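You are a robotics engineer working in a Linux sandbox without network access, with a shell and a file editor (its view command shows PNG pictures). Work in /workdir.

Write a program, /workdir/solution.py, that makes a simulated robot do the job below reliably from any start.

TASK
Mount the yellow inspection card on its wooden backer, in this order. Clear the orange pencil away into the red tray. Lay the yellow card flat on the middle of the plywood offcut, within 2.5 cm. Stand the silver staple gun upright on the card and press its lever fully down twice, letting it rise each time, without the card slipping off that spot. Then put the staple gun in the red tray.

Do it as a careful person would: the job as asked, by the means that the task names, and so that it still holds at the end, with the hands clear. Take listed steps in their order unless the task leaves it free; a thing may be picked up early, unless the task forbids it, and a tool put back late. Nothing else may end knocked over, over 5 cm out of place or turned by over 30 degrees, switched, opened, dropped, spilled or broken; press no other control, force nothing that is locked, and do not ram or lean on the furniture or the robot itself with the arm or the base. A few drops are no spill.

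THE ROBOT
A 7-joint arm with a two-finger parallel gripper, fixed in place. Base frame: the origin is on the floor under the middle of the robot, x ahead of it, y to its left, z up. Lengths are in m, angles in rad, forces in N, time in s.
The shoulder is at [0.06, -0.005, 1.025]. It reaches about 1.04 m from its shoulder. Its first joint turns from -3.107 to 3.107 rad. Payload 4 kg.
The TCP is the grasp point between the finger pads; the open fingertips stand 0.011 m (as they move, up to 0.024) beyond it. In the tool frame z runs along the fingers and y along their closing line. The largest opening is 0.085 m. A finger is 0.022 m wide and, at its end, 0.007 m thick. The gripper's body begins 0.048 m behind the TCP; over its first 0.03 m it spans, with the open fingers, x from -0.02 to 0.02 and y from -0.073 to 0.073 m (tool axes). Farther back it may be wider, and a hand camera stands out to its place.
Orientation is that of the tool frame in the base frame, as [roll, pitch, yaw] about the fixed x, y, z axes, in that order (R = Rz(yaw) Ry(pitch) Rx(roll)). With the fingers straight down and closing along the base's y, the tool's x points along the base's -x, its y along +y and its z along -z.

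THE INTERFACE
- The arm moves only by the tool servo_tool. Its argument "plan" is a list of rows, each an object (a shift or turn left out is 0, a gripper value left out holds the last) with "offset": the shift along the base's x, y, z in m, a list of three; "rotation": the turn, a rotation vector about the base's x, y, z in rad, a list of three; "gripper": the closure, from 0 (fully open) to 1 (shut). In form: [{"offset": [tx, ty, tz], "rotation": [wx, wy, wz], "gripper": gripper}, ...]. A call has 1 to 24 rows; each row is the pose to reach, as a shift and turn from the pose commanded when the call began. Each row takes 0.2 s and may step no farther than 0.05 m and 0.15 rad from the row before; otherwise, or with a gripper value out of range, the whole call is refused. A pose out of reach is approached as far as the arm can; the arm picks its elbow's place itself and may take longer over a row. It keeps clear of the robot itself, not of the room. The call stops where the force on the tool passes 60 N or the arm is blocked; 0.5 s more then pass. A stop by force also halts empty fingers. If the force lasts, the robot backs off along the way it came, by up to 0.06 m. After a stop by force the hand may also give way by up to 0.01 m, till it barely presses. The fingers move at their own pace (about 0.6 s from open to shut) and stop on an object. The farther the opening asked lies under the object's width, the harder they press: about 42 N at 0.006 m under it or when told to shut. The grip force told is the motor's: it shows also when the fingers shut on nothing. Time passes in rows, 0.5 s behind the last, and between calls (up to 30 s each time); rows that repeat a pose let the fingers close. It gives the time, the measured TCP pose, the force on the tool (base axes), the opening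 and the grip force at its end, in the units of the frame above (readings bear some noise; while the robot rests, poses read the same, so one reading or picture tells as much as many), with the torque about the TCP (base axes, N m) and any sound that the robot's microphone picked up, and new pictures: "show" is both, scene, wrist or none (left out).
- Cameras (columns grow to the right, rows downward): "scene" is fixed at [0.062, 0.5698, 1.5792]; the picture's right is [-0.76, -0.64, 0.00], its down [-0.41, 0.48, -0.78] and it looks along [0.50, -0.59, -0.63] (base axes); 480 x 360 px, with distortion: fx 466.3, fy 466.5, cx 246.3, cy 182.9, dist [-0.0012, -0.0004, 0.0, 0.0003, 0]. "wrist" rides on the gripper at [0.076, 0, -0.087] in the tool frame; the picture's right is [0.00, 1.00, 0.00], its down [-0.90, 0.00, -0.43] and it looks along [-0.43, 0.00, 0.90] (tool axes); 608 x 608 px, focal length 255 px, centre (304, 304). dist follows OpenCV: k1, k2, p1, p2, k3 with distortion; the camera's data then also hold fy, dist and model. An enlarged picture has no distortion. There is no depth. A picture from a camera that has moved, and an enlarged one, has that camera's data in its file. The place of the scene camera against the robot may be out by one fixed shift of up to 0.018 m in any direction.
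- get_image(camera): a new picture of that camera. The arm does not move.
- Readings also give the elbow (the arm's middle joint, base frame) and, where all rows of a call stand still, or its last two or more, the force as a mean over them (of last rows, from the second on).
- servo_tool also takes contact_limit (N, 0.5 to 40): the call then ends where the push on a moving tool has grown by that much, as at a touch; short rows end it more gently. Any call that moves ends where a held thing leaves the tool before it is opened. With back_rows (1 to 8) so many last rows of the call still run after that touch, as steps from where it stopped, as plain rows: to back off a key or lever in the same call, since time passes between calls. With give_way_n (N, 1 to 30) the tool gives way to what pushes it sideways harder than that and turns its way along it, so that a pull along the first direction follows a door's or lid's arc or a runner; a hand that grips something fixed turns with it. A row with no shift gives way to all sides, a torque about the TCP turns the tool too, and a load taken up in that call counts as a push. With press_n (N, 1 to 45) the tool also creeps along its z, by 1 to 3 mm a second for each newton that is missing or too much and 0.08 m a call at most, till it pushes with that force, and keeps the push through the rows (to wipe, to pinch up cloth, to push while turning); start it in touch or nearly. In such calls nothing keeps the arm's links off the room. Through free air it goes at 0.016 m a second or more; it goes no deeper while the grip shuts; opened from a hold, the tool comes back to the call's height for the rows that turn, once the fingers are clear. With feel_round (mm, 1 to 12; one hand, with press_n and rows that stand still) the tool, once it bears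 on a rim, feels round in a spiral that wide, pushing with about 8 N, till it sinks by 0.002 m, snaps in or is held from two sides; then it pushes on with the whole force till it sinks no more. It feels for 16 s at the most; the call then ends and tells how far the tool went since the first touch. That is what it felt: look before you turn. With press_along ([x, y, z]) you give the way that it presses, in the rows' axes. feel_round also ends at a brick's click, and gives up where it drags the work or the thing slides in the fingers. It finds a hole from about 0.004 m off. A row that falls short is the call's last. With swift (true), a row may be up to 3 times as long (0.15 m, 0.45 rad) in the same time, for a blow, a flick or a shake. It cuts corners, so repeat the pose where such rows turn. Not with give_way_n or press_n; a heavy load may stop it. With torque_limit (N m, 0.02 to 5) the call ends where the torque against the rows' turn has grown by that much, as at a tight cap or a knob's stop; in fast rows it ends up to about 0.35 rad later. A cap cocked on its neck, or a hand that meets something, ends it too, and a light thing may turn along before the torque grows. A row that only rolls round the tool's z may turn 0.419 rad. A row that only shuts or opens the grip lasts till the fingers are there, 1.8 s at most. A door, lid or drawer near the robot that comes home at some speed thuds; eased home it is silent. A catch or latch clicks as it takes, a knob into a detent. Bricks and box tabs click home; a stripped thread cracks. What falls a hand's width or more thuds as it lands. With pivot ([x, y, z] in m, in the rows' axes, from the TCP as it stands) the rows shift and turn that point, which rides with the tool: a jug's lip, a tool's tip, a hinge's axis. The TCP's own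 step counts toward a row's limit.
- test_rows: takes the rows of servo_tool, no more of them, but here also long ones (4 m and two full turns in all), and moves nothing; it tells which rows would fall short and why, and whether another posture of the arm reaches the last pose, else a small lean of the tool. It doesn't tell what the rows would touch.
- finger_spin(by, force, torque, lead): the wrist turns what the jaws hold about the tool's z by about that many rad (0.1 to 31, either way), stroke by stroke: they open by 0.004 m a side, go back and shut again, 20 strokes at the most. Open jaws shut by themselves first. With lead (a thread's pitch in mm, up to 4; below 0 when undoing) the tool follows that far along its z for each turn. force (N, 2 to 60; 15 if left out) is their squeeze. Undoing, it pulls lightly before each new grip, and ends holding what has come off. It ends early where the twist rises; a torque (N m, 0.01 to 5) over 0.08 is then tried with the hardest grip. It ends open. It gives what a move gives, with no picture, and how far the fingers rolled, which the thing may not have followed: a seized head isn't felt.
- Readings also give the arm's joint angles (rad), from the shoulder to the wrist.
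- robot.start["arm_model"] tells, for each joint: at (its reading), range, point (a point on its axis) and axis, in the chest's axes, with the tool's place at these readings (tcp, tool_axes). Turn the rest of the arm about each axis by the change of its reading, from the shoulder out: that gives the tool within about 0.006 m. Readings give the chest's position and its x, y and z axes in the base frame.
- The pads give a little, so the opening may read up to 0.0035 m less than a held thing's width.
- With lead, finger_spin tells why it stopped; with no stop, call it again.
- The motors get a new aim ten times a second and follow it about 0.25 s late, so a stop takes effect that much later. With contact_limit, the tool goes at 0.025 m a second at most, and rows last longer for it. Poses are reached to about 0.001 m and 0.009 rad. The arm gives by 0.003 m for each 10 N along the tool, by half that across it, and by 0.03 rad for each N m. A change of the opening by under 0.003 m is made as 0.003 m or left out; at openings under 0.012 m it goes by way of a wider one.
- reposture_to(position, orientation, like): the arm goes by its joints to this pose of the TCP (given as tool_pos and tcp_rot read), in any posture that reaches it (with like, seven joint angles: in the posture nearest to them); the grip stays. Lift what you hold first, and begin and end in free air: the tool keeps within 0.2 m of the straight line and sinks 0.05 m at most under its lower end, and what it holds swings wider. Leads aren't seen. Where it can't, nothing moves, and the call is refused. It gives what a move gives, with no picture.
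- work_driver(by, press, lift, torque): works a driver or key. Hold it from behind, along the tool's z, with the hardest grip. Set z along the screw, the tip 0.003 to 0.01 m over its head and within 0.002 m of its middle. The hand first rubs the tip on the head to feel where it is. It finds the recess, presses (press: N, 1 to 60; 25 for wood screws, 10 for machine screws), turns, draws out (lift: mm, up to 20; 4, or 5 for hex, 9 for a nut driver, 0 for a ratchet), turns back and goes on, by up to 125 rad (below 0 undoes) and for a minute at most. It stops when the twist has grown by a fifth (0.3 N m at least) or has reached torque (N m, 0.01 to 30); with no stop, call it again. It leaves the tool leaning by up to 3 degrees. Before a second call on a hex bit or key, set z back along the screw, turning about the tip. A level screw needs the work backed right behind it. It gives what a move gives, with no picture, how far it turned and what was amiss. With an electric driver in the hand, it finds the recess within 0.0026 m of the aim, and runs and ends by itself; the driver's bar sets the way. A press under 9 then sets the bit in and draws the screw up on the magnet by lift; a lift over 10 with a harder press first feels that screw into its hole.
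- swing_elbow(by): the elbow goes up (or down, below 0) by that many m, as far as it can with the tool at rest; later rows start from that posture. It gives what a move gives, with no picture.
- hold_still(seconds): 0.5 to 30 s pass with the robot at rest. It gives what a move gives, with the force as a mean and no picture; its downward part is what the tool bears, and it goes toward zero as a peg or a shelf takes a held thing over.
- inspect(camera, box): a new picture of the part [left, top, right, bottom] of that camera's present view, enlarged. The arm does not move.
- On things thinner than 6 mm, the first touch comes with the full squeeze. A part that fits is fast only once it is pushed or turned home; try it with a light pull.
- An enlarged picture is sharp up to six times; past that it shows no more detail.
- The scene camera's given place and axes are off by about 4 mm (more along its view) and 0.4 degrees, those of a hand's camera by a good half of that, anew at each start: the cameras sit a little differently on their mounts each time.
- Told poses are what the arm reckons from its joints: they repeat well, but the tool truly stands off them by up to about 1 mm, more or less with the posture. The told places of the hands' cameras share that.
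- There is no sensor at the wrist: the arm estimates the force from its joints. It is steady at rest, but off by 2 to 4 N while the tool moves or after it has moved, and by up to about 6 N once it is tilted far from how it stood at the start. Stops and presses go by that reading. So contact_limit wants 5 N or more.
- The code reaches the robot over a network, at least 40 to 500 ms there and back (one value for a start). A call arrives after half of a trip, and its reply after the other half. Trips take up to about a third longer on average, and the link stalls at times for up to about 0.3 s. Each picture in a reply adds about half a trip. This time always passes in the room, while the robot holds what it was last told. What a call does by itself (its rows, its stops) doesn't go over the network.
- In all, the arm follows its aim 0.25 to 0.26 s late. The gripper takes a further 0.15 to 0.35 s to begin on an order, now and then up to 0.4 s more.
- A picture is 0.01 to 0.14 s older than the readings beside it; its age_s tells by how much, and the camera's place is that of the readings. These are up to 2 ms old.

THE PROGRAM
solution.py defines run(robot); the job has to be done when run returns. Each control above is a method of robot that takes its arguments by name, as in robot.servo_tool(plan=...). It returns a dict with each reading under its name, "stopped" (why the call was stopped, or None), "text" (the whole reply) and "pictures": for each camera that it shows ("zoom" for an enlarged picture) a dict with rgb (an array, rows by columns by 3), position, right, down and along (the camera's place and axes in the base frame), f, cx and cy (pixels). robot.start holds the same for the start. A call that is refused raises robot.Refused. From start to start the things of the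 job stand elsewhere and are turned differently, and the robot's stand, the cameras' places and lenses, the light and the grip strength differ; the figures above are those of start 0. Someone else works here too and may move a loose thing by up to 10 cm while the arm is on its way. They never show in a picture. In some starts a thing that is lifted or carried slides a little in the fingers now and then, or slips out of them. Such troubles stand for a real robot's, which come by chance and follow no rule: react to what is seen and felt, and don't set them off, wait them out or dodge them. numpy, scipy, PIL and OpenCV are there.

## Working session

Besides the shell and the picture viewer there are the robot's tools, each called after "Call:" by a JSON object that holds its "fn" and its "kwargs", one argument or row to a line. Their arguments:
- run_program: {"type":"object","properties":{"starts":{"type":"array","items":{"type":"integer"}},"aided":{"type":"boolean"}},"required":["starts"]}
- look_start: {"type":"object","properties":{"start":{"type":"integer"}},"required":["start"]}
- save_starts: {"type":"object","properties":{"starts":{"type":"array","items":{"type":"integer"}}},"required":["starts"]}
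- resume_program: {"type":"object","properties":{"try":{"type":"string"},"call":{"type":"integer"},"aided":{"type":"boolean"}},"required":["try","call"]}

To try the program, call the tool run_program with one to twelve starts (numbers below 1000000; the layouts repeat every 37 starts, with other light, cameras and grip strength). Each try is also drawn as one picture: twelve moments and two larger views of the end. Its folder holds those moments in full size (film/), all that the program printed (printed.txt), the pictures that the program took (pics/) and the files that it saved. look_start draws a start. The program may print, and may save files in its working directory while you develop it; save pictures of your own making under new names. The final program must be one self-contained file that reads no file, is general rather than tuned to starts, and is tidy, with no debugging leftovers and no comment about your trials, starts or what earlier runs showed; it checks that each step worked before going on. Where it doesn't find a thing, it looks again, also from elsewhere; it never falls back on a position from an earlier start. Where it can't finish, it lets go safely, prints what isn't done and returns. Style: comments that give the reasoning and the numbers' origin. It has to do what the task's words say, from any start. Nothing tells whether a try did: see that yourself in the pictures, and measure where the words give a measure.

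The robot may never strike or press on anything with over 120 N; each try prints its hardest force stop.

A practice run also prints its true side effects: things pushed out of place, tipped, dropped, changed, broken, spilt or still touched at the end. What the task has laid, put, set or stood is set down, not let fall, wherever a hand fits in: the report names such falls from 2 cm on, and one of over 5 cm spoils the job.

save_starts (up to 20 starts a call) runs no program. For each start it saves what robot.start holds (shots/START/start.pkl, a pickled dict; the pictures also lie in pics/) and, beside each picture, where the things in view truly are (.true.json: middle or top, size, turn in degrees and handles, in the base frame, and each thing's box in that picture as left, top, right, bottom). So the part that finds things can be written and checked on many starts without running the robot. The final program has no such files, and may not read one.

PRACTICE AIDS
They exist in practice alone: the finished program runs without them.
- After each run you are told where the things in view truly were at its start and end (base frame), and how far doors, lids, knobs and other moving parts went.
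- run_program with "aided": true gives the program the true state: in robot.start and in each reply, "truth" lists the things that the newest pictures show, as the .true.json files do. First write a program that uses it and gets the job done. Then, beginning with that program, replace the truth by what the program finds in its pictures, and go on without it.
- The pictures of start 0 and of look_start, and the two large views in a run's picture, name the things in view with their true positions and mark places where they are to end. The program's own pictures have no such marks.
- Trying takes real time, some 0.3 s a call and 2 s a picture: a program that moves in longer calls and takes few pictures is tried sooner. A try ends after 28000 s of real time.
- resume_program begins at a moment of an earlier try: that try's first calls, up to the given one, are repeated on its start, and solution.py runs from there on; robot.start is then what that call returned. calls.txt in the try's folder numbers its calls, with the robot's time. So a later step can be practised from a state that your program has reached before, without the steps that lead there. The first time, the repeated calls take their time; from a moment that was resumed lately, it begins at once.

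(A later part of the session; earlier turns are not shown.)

```bash
cd /workdir && ls && wc -l src/* dev/* && cat dev/build.sh
```

```text
__pycache__
dev
pics
runs
shots
solution.py
src
start0
view
  158 src/a_head.py
  106 src/b_arm.py
  190 src/c_room.py
  602 src/e_job.py
   87 dev/base.py
    8 dev/build.sh
   20 dev/hooks.py
   23 dev/kin.py
   11 dev/meas.py
   11 dev/mont.py
   10 dev/show.py
    9 dev/summ.py
   12 dev/summ2.py
   15 dev/t1.py
   19 dev/t2.py
   23 dev/t3.py
   13 dev/t4.py
   46 dev/truth_eyes.py
 1363 total
#!/bin/bash
cd /workdir
case $1 in
truth) cat src/a_head.py src/b_arm.py src/c_room.py dev/truth_eyes.py src/e_job.py dev/hooks.py > solution.py;;
dev) cat src/a_head.py src/b_arm.py src/c_room.py src/d_eyes.py src/e_job.py dev/hooks_eyes.py dev/hooks.py > solution.py;;
final) cat src/a_head.py src/b_arm.py src/c_room.py src/d_eyes.py src/e_job.py > solution.py;;
esac
python3 -m py_compile solution.py
```

```bash
cd /workdir && cat src/a_head.py src/b_arm.py
```

```text
"""Mount the yellow inspection card on its plywood backer.

The pencil goes into the tray. The card is wider than the jaws open, so it is slid
over the bench's edge, taken by its faces and laid on the plywood. The staple gun
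is stood on it, fired twice and put in the tray.

Every place comes from the wrist camera (an outline of known size is fitted to the
pictures) and every height is confirmed by touch. Each step is a loop: look, act,
look again. That also covers things that were moved meanwhile or that slipped.
Units are m, rad and N; places are in the robot's base frame.
"""
from collections import namedtuple

import cv2
import numpy as np
from scipy import ndimage, optimize
from scipy.spatial.transform import Rotation

UP = np.array([0.0, 0.0, 1.0])

# Measured sizes of the things: length, width, height.
PENCIL = (0.180, 0.014, 0.008)
CARD = (0.140, 0.100, 0.003)
PLYWOOD = (0.243, 0.080, 0.018)
TRAY = (0.260, 0.180, 0.060)
TRAY_FLOOR = (0.236, 0.156, 0.004)
GUN = (0.180, 0.030, 0.100)

# The gun in its own axes (u towards the nose, h up from its sole).
LEVER_FRONT = (0.071, 0.111)      # (u, h) of the two ends of the raised lever's top
LEVER_REAR = (-0.082, 0.143)
LEVER_PIVOT = (0.080, 0.106)
LEVER_SWING = np.radians(17)
GUN_BLOCKS = [                    # u from, u to, half width, h to
    (-0.090, 0.090, 0.015, 0.100),    # frame
    (-0.080, -0.020, 0.025, 0.008),   # rubber foot
    (0.020, 0.072, 0.015, 0.122),     # the sloping lever, as three steps
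    (-0.030, 0.020, 0.015, 0.133),
    (-0.085, -0.030, 0.015, 0.144)]

OPEN = 0.085                      # the largest opening of the jaws


class GiveUp(Exception):
    """The job cannot be carried on; the message says why."""


# ------------------------------------------------------------------ geometry

def heading(angle):
    return np.array([np.cos(angle), np.sin(angle), 0.0])


def about(axis, angle):
    return Rotation.from_rotvec(np.asarray(axis, float) * angle).as_matrix()


def wrapped(angle, period=2 * np.pi):
    return (angle + period / 2) % period - period / 2


def flat_distance(a, b):
    return float(np.hypot(a[0] - b[0], a[1] - b[1]))


def grid(*axes):
    """All combinations of the given coordinates, one point per row."""
    return np.stack(np.meshgrid(*axes, indexing="ij"), -1).reshape(-1, len(axes))


class Place(namedtuple("Place", "x y z yaw")):
    """Where a thing rests: the middle of its underside and the way its length points."""

    @property
    def point(self):
        return np.array(self[:3])

    def to_base(self, local):
        return np.asarray(local, float) @ about(UP, self.yaw).T + self.point

    def to_local(self, points):
        return (np.asarray(points, float) - self.point) @ about(UP, self.yaw)

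    def shifted(self, along=0.0, across=0.0, up=0.0, turn=0.0):
        return Place(*self.to_base([along, across, up]), self.yaw + turn)


class Pose(namedtuple("Pose", "p R")):
    """The TCP's position and the tool's axes (the columns of R)."""

    def moved(self, shift):
        return Pose(self.p + shift, self.R)

    def raised(self, height):
        return self.moved(UP * height)

    def angle_to(self, other):
        return Rotation.from_matrix(other.R @ self.R.T).magnitude()


def downward(camera_side, lean=0.0):
    """Fingers down and the camera (tool x) towards the heading camera_side.

    A positive lean tips the wrist towards the camera's side.
    """
    return about(UP, camera_side) @ about([0, 1, 0], lean) @ np.diag([1.0, -1.0, -1.0])


def sideways(direction, dip, roll):
    """Fingers along a heading and dipped below level, one above the other.

    roll is +1 or -1: the camera is then on the left or on the right.
    """
    level = np.array([[0, 0, 1], [roll, 0, 0], [0, roll, 0]], float)
    return about(UP, direction) @ about([0, 1, 0], dip) @ level


def between(a, b, step, turn):
    """Evenly spaced poses after a up to b, as arrays of positions and axes."""
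    rotation = Rotation.from_matrix(b.R @ a.R.T).as_rotvec()
    count = max(1, np.linalg.norm(b.p - a.p) / step, np.linalg.norm(rotation) / turn)
    t = np.linspace(0, 1, int(np.ceil(count)) + 1)[1:, None]
    return a.p + t * (b.p - a.p), Rotation.from_rotvec(t * rotation).as_matrix() @ a.R


def fingertip(opening):
    """How far the fingertips stand beyond the TCP.

    They swing on 57.5 mm links, from 11 mm (open) to 24 mm (shut).
    """
    return np.sqrt(0.0575 ** 2 - (opening / 2 - 0.0057) ** 2) - 0.033


def hand_balls(opening, fingers=True):
    """Balls (x, y, z, radius in the tool's axes) that cover the hand and the wrist."""
    tip, pad = fingertip(opening), opening / 2
    balls = [(0, 0, -0.105, 0.040), (0, 0, -0.145, 0.045), (0, 0, -0.19, 0.045),
             (0, 0, -0.23, 0.045), (0, 0, -0.27, 0.045), (0, 0, -0.309, 0.047),
             (0.086, 0, -0.102, 0.024),                     # the camera
             (-0.038, 0, -0.100, 0.021)]                    # the box opposite it
    for side in (-1, 1):
        balls.append((0.064, side * 0.028, -0.152, 0.026))  # the white module
        for x in (-0.007, 0.007):
            balls += [(x, side * (0.050 + 0.08 * opening), -0.070 - 0.2 * opening, 0.012),
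                      (x, side * (0.035 + 0.33 * opening), -0.050 - 0.15 * opening, 0.011),
                      (x, side * (pad + 0.020), tip - 0.051, 0.011)]
            if fingers:
                balls += [(x, side * (pad + 0.0065), tip - 0.022, 0.007),
                          (x, side * (pad + 0.0035), tip - 0.004, 0.004)]
    return np.array(balls)


def outline(size, spacing=0.025):
    """Points round the underside of a block of this size, in its own axes."""
    xs, ys = (np.linspace(-s / 2, s / 2, int(np.ceil(s / spacing)) + 1) for s in size[:2])
    return np.vstack([grid(xs, ys[[0, -1]], [0.0]), grid(xs[[0, -1]], ys[1:-1], [0.0])])


# ------------------------------------------------------------------ the arm

class Arm:
    """The robot's calls, its newest readings and its postures."""

    def __init__(self, robot):
        self.robot = robot
        self.read(robot.start)
        model = robot.start["arm_model"]
        joints = np.array(model["point"])
        self.shoulder = np.array(robot.start["chest position"]) + [*joints[0, :2], joints[1, 2]]
        self.upper_arm = np.linalg.norm(joints[3] - joints[1])
        self.forearm = np.linalg.norm(joints[5] - joints[3])
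        self.hand = np.linalg.norm(np.array(model["tcp"]) - joints[5])
        # Plans stay 0.1 rad inside the joints' ranges, and 0.3 rad away from a
        # stretched elbow or wrist, where small tool moves need large joint moves.
        self.low, self.high = np.array(model["range"]).T + [[0.1], [-0.1]]
        self.low[[3, 5]] = 0.3

    def read(self, reply):
        self.pose = Pose(np.array(reply["tool_pos"]),
                         Rotation.from_euler("xyz", reply["tcp_rot"]).as_matrix())
        self.joints = np.array(reply["joint angles"])
        self.opening = reply["gripper_width"]
        self.force = np.array(reply["wrist_force"])
        self.stopped = reply["stopped"]
        self.text = reply["text"]

    def postures(self, p, R):
        """Joint angles, elbows and wrists for tool poses, with the elbow straight up.

        The joints turn about z, y, -z, y, -z, y, -z of the stretched arm. Their
        offsets of about a centimetre are left out: this only serves for planning.
        """
        wrist = p - self.hand * R[:, :, 2]
        x, y, z = (wrist - self.shoulder).T
        a, b = self.upper_arm, self.forearm
        bend = (x * x + y * y + z * z - a * a - b * b) / (2 * a * b)
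        q = np.zeros((len(p), 7))
        q[:, 0] = np.arctan2(y, x)
        q[:, 3] = np.arccos(np.clip(bend, -1, 1)) - np.maximum(bend - 1, 0)
        q[:, 1] = (np.arctan2(np.hypot(x, y), z)
                   - np.arctan2(b * np.sin(q[:, 3]), a + b * np.cos(q[:, 3])))
        upper = Rotation.from_euler("ZY", q[:, :2]).as_matrix()
        lower = Rotation.from_euler("ZY", np.c_[q[:, 0], q[:, 1] + q[:, 3]]).as_matrix()
        rest = lower.transpose(0, 2, 1) @ R * [-1, -1, 1]
        q[:, 4] = -np.arctan2(rest[:, 1, 2], rest[:, 0, 2])
        q[:, 5] = np.arccos(np.clip(rest[:, 2, 2], -1, 1))
        q[:, 6] = -np.arctan2(rest[:, 2, 1], -rest[:, 2, 0])
        return q, self.shoulder + a * upper[:, :, 2], wrist

    def posture(self, pose):
        return self.postures(pose.p[None], pose.R[None])[0][0]

    def reposture(self, pose):
        """Go to a pose by the joints, into the posture that the plans assume."""
        try:
            self.read(self.robot.reposture_to(
                position=pose.p.tolist(),
                orientation=Rotation.from_matrix(pose.R).as_euler("xyz").tolist(),
                like=self.posture(pose).tolist()))
        except self.robot.Refused:
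            return False
        return not self.stopped

    def servo(self, shifts, rotations=None, opening=None, **options):
        """One servo_tool call; the rows count from the present commanded pose."""
        plan = [{"offset": [float(v) for v in shift]} for shift in shifts]
        for i, row in enumerate(plan):
            if rotations is not None:
                row["rotation"] = [float(v) for v in rotations[i]]
            if opening is not None:
                row["gripper"] = float(np.clip(1 - opening / OPEN, 0, 1))
        self.read(self.robot.servo_tool(plan=plan, **options))
        return not self.stopped

    def follow(self, poses, step=0.025, **options):
        """Go through these poses in straight legs, 20 rows a call. False if stopped."""
        legs = [between(a, b, step, 0.14) for a, b in zip([self.pose] + poses, poses)]
        p, R = (np.concatenate(part) for part in zip(*legs))
        for first in range(0, len(p), 20):
            start, rows = self.pose, slice(first, first + 20)
            if not self.servo(p[rows] - start.p,
                              Rotation.from_matrix(R[rows] @ start.R.T).as_rotvec(), **options):
                return False
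            aim = Pose(p[rows][-1], R[rows][-1])
            if np.linalg.norm(self.pose.p - aim.p) > 0.008 or self.pose.angle_to(aim) > 0.05:
                # The servo chose an elbow that ran a joint into its end.
                if "contact_limit" in options or not self.reposture(aim):
                    return False
        return True

    def feel(self, goal, step=0.002):
        """Creep towards a pose. True if something was touched on the way.

        6 N is just above the force reading's error, and 2 mm a row keeps the push
        that builds up during the arm's 0.25 s lag under about 10 N more.
        """
        self.follow([goal], step, contact_limit=6)
        return bool(self.stopped)

    def grip(self, opening):
        """Set the opening and wait a second, till the fingers have got there."""
        self.servo(np.zeros((5, 3)), opening=opening)
```

```bash
cd /workdir && cat src/c_room.py dev/truth_eyes.py dev/hooks.py
```

```text
# ------------------------------------------------------------------ keeping clear

class Room:
    """What is known of the workplace, and how near points come to it."""

    def __init__(self):
        self.top = None       # the height of the bench top
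        self.edge = None      # a Place on its front edge, heading out over the floor
        self.end = None       # the free end of that edge, as a coordinate across it
        self.things = {}      # name: Place
        self.clutter = None   # (corner, cell size, distances) for everything else

    def inside_edge(self, points):
        """How far points lie behind the bench's front edge."""
        return -self.edge.to_local(points)[..., 0]

    def blocks(self, skip):
        """Obstacles as (Place, lower corner, upper corner) in the Place's axes."""
        blocks = []
        if self.edge is not None:
            def furniture(out_from, out_to, from_end, up_from, up_to):
                span = sorted([self.end - np.sign(self.end) * from_end, -np.sign(self.end) * 2.0])
                blocks.append((self.edge._replace(z=self.top), (out_from, span[0], up_from),
                               (out_to, span[1], up_to)))
            # The bench's measured build, counted from its front edge, free end and top.
            if "bench" not in skip:
                furniture(-0.60, 0.000, 0.00, -0.9, 0.000)
            furniture(-0.10, 0.022, 0.00, -0.9, -0.033)   # drawer fronts
            furniture(-0.10, 0.058, 0.00, -0.9, -0.090)   # their handles
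            furniture(-0.90, -0.575, 0.23, -0.9, 1.500)   # the wall behind it
            furniture(-0.60, -0.200, 0.39, 0.515, 1.500)  # the cupboard on that wall
        elif self.top is not None:
            blocks.append((Place(0, 0, self.top, 0), (0.2, -2, -0.9), (2, 2, 0)))
        for name, place in self.things.items():
            if name in skip:
                continue
            if name == "gun":
                blocks += [(place, (u0, -half, 0), (u1, half, h)) for u0, u1, half, h in GUN_BLOCKS]
            elif name == "tray" and "tray's inside" in skip:
                (a, b, h), (c, d, _) = np.multiply([TRAY, TRAY_FLOOR], [0.5, 0.5, 1])
                blocks += [(place, (-a, -b, 0), (-c, b, h)), (place, (c, -b, 0), (a, b, h)),
                           (place, (-a, -b, 0), (a, -d, h)), (place, (-a, d, 0), (a, b, h))]
            else:
                a, b, h = {"pencil": PENCIL, "card": CARD, "plywood": PLYWOOD, "tray": TRAY}[name]
                blocks.append((place, (-a / 2, -b / 2, 0), (a / 2, b / 2, h)))
        return blocks

    def gauge(self, skip=()):
        """A function that gives the distance from points to the nearest obstacle."""
        blocks = self.blocks(skip)
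        middles = np.array([at.to_base(np.add(low, high) / 2) for at, low, high in blocks])
        halves = np.array([np.subtract(high, low) / 2 for _, low, high in blocks])
        cos, sin = np.array([heading(at.yaw)[:2] for at, _, _ in blocks]).T

        def distance(points):
            x, y, z = (points[..., i, None] - middles[:, i] for i in range(3))
            a = np.abs(x * cos + y * sin) - halves[:, 0]
            b = np.abs(y * cos - x * sin) - halves[:, 1]
            c = np.abs(z) - halves[:, 2]
            outside = np.sqrt(np.maximum(a, 0) ** 2 + np.maximum(b, 0) ** 2 + np.maximum(c, 0) ** 2)
            nearest = (outside + np.minimum(np.maximum(np.maximum(a, b), c), 0)).min(-1)
            if self.clutter is not None:
                corner, cell, field = self.clutter
                cells = np.moveaxis((points - corner) / cell, -1, 0)
                nearest = np.minimum(nearest, ndimage.map_coordinates(field, cells, order=1, cval=1))
            return nearest
        return distance


Rating = namedtuple("Rating", "cost gap")


class Planner:
    """Rates tool paths for clearance and reach, and searches for good ones."""

    COMFORT = 0.025   # a gap that swallows the errors of sight, arm and corner cutting

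    def __init__(self, arm, room):
        self.arm, self.room = arm, room
        self.random = np.random.default_rng(0)

    def rate_samples(self, p, R, balls, gauge):
        """The Rating of closely spaced poses; a path out of reach has a gap of -1."""
        arm = self.arm
        q, elbow, wrist = arm.postures(p, R)
        hand = p[:, None] + balls[:, :3] @ R.transpose(0, 2, 1)
        links = elbow[:, None] + np.linspace(0, 0.8, 5)[:, None] * (wrist - elbow)[:, None]
        gaps = np.hstack([gauge(hand) - balls[:, 3], gauge(links) - 0.05]).min(1)
        # The robot's own column: 0.12 m round the shoulder's axis stays free.
        column = np.hypot(*np.moveaxis(hand[..., :2] - arm.shoulder[:2], -1, 0)) - balls[:, 3]
        gaps = np.minimum(gaps, column.min(1) - 0.12)
        q[:, 4:] = np.unwrap(q[:, 4:], axis=0)
        beyond = np.maximum(arm.low - q, q - arm.high).max()
        tight = np.maximum(1 - gaps / self.COMFORT, 0) ** 2
        cost = 2 * tight.max() + tight.mean() + 5 * max(beyond + 0.1, 0)
        return Rating(cost + 10, -1.0) if beyond > 0 else Rating(cost, gaps.min())

    def rate(self, poses, balls, gauge):
        """The Rating of the straight moves through these poses."""
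        legs = [(poses[0].p[None], poses[0].R[None])]
        legs += [between(a, b, 0.015, 0.15) for a, b in zip(poses, poses[1:])]
        return self.rate_samples(*(np.concatenate(part) for part in zip(*legs)), balls, gauge)

    def effort(self, pose):
        """A small cost for the joint travel to a pose, to choose among equals."""
        return 0.05 * np.abs(self.arm.posture(pose) - self.arm.joints).max()

    def route(self, goal, opening, load=None, skip=()):
        """The best path found from here to goal: (Rating, poses after the start).

        The path has three free corners, each a position and the share of the turn
        done by then. They start from a few plain shapes and are then shaken at
        random, keeping what helps. load is the points of a held thing in the
        tool's axes: it is kept low and over the bench, in case it slips out.
        """
        start, room = self.arm.pose, self.room
        gauge = room.gauge(skip)
        balls = hand_balls(opening)
        if load is not None:
            balls = np.vstack([balls, np.c_[load, np.zeros(len(load))]])
        turned = self.turning(start, goal, keep_level=load is not None)

        def samples(corners):
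            knots = np.vstack([[*start.p, 0], corners, [*goal.p, 1]])
            steps = np.diff(knots, axis=0)
            lengths = np.linalg.norm(steps[:, :3], axis=1)
            counts = np.maximum(lengths / 0.02, np.abs(steps[:, 3]) * turned.angle / 0.135)
            marks = np.concatenate([[0]] + [i + np.linspace(0, 1, int(n) + 2)[1:]
                                            for i, n in enumerate(counts)])
            path = np.column_stack([np.interp(marks, range(len(knots)), k) for k in knots.T])
            return path[:, :3], turned(path[:, 3]), lengths.sum() + 0.1 * np.abs(steps[:, 3]).sum()

        def rated(corners):
            p, R, length = samples(corners)
            cost, gap = self.rate_samples(p, R, balls, gauge)
            if load is not None:
                held = p[:, None] + load @ R.transpose(0, 2, 1)
                cost += 4 * (held[..., 2].min(1) - room.top).mean()
                cost += 10 * np.maximum(0.03 - room.inside_edge(held.mean(1)), 0).mean()
            return Rating(cost + length, gap), corners

        shares = np.array([0.25, 0.5, 0.75])
        line = start.p + shares[:, None] * (goal.p - start.p)
        best = rated(np.c_[line, shares])
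        if best[0].gap >= self.COMFORT and load is None:
            return best[0], self.poses(samples(best[1]), start)
        shapes = [best]
        ends = np.array([start.p, (start.p + goal.p) / 2, goal.p])
        for rise in (0.0, 0.03, 0.07, 0.12, 0.18):
            for inward in (0.0, 0.1, 0.25):     # the air near the robot is the emptiest
                corners = ends + inward * (self.arm.shoulder - ends) * [[0.3], [1], [0.3]]
                corners[:, 2] = ends[:, 2].max() + rise
                shapes.append(rated(np.c_[corners, [0, 0.5, 1]]))
        shapes.sort(key=lambda shape: shape[0].cost)
        for rating, corners in shapes[:4]:
            for spread in np.geomspace(0.08, 0.01, 120):
                shake = self.random.normal(size=(3, 4)) * [1, 1, 0.6, 4] * spread
                trial = corners + shake * (self.random.random((3, 1)) < 0.6)
                trial[:, 3] = np.clip(trial[:, 3], 0, 1)
                rating, corners = min((rating, corners), rated(trial), key=lambda r: r[0].cost)
            best = min(best, (rating, corners), key=lambda r: r[0].cost)
            if best[0].gap > 0.6 * self.COMFORT:
                break
        return best[0], self.poses(samples(best[1]), start)

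    def turning(self, start, goal, keep_level):
        """The tool's axes as a function of the share of the turn from start to goal.

        The last joint cannot pass its end, so the turn may have to go the long way
        round: about the vertical if something is held, else about the tool's z.
        """
        rotation = Rotation.from_matrix(goal.R @ start.R.T).as_rotvec()
        p, R = between(start, goal, 0.02, 0.1)
        wrist = np.unwrap(np.r_[self.arm.joints[6], self.arm.postures(p, R)[0][:, 6]])
        extra = 2 * np.pi * np.round(wrist[-1] / (2 * np.pi))
        if keep_level:
            rotation, extra = rotation - extra * UP, 0.0

        def turned(shares):
            t = np.asarray(shares)[:, None]
            return (Rotation.from_rotvec(t * rotation).as_matrix() @ start.R
                    @ Rotation.from_rotvec(t * extra * UP).as_matrix())
        turned.angle = np.linalg.norm(rotation + extra * start.R[:, 2])
        return turned

    @staticmethod
    def poses(samples, start):
        return [Pose(p, R) for p, R in zip(*samples[:2])][1:]


CAMERA = np.array([0.076, 0.0, -0.087])
import pickle, time
NAMES={'pencil':'carpenter pencil','card':'inspection placard','plywood':'plywood offcut','tray':'punch list tray','gun':'staple gun'}
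def log(*a):
    print('   ',*[np.round(x,4) if isinstance(x,(float,np.ndarray)) else x for x in a])
def true_place(t):
    c=t.get('centre',t.get('top')); z=t['foot_top_z'][0] if 'foot_top_z' in t else c[2]-0.004
    return Place(c[0],c[1],z,np.radians(t['yaw']))
class Eyes:
    def __init__(s,robot,room):
        s.robot,s.room,s.n,s.truth=robot,room,0,{}
        s.take(robot.start)
    def take(s,r):
        s.now={}
        for t in r['truth']:
            for k,v in NAMES.items():
                if t['name']==v: s.truth[k]=s.now[k]=t
    def snap(s,tag=''):
        import sys
        r=s.robot.get_image(camera='wrist'); s.take(r); s.n+=1
        f=sys._getframe(1); chain=[]
        while f and f.f_code.co_name!='run': chain.append(f.f_code.co_name); f=f.f_back
        pickle.dump(dict(pic=r['pictures']['wrist'],truth=dict(s.truth),now=list(s.now),chain=chain,tag=tag,opening=JOB.arm.opening,pose=tuple(JOB.arm.pose)),open(f'v{s.n:03d}.pkl','wb'))
        log('snap',s.n,'/'.join(chain[::-1][-3:]),tag,'w',JOB.arm.opening,{k:(s.now[k].get('centre'),s.now[k]['yaw'],s.now[k].get('tilt')) for k in (tag or ('card',)) if k in s.now})
    def forget(s): pass
    def felt(s,name,z): log('felt',name,z-s.room.things[name].z)
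    def measure_edge(s): pass
    def look(s,*names):
        s.snap(names)
        for k,t in s.now.items(): s.room.things[k]=true_place(t)
        return all(n in s.now for n in names)
    def search(s):
        room=s.room
        for k,t in s.truth.items(): room.things[k]=true_place(t)
        if room.edge is None:
            p=room.things['plywood']; yaw=p.yaw+np.radians(112); yaw=round(yaw/(np.pi/2))*np.pi/2
            o=Place(*(p.point-about(UP,yaw)@[0.42,-0.019,0.88]),yaw)
            room.top=0.88; room.edge=Place(*o.to_base([0.7,-0.2,0.88]),yaw-np.pi/2); room.end=-0.40
            corner=np.array([0,-0.8,0.87]); g=grid(np.arange(130),np.arange(160),np.arange(40))*0.01+corner; occ=np.zeros(len(g),bool)
            for x,y,a in ((0.748,0.07,80),(0.852,-0.012,110)):
                l=Place(*o.to_base([x,y,0.88]),yaw+np.radians(a)).to_local(g)
                occ|=(abs(l[:,0]-0.012)<0.06)&(abs(l[:,1])<0.04)&(l[:,2]<0.085)
                occ|=(abs(l[:,0]-0.007)<0.03)&(abs(l[:,1])<0.02)&(l[:,2]<0.2)
                occ|=(l[:,0]>-0.062)&(l[:,0]<0.09)&(np.hypot(l[:,1],l[:,2]-0.208)<0.035)
                occ|=(l[:,0]>0)&(l[:,0]<0.17)&(np.hypot(l[:,1],l[:,2]-0.208)<0.008)
            room.clutter=(corner,0.01,ndimage.distance_transform_edt(~occ.reshape(130,160,40))*0.01-0.004)

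# ---- dev hooks
_init=Job.__init__
def _i(self,robot):
    global JOB; JOB=self; _init(self,robot)
Job.__init__=_i
_route=Planner.route
def _r(self,goal,*a,**k):
    t=time.process_time(); r=_route(self,goal,*a,**k); log('route',goal.p,'cost',float(r[0].cost),'gap',float(r[0].gap),'n',len(r[1]),'cpu',round(time.process_time()-t,1)); return r
Planner.route=_r
_read=Arm.read
def _rd(self,reply):
    _read(self,reply); self.clock=reply['clock']
    ex=[l for l in reply['text'].split('\n') if l.startswith(('heard','out of reach'))]
    if reply['stopped'] or ex: log('t',reply['clock'],self.pose.p,'F',self.force,'w',self.opening,(reply['stopped'] or '')[:70],ex)
Arm.read=_rd
_rep=Arm.reposture
def _rp(self,pose):
    q=self.joints; r=_rep(self,pose); log('reposture',r,np.round(q,2),'->',np.round(self.joints,2)); return r
Arm.reposture=_rp
```

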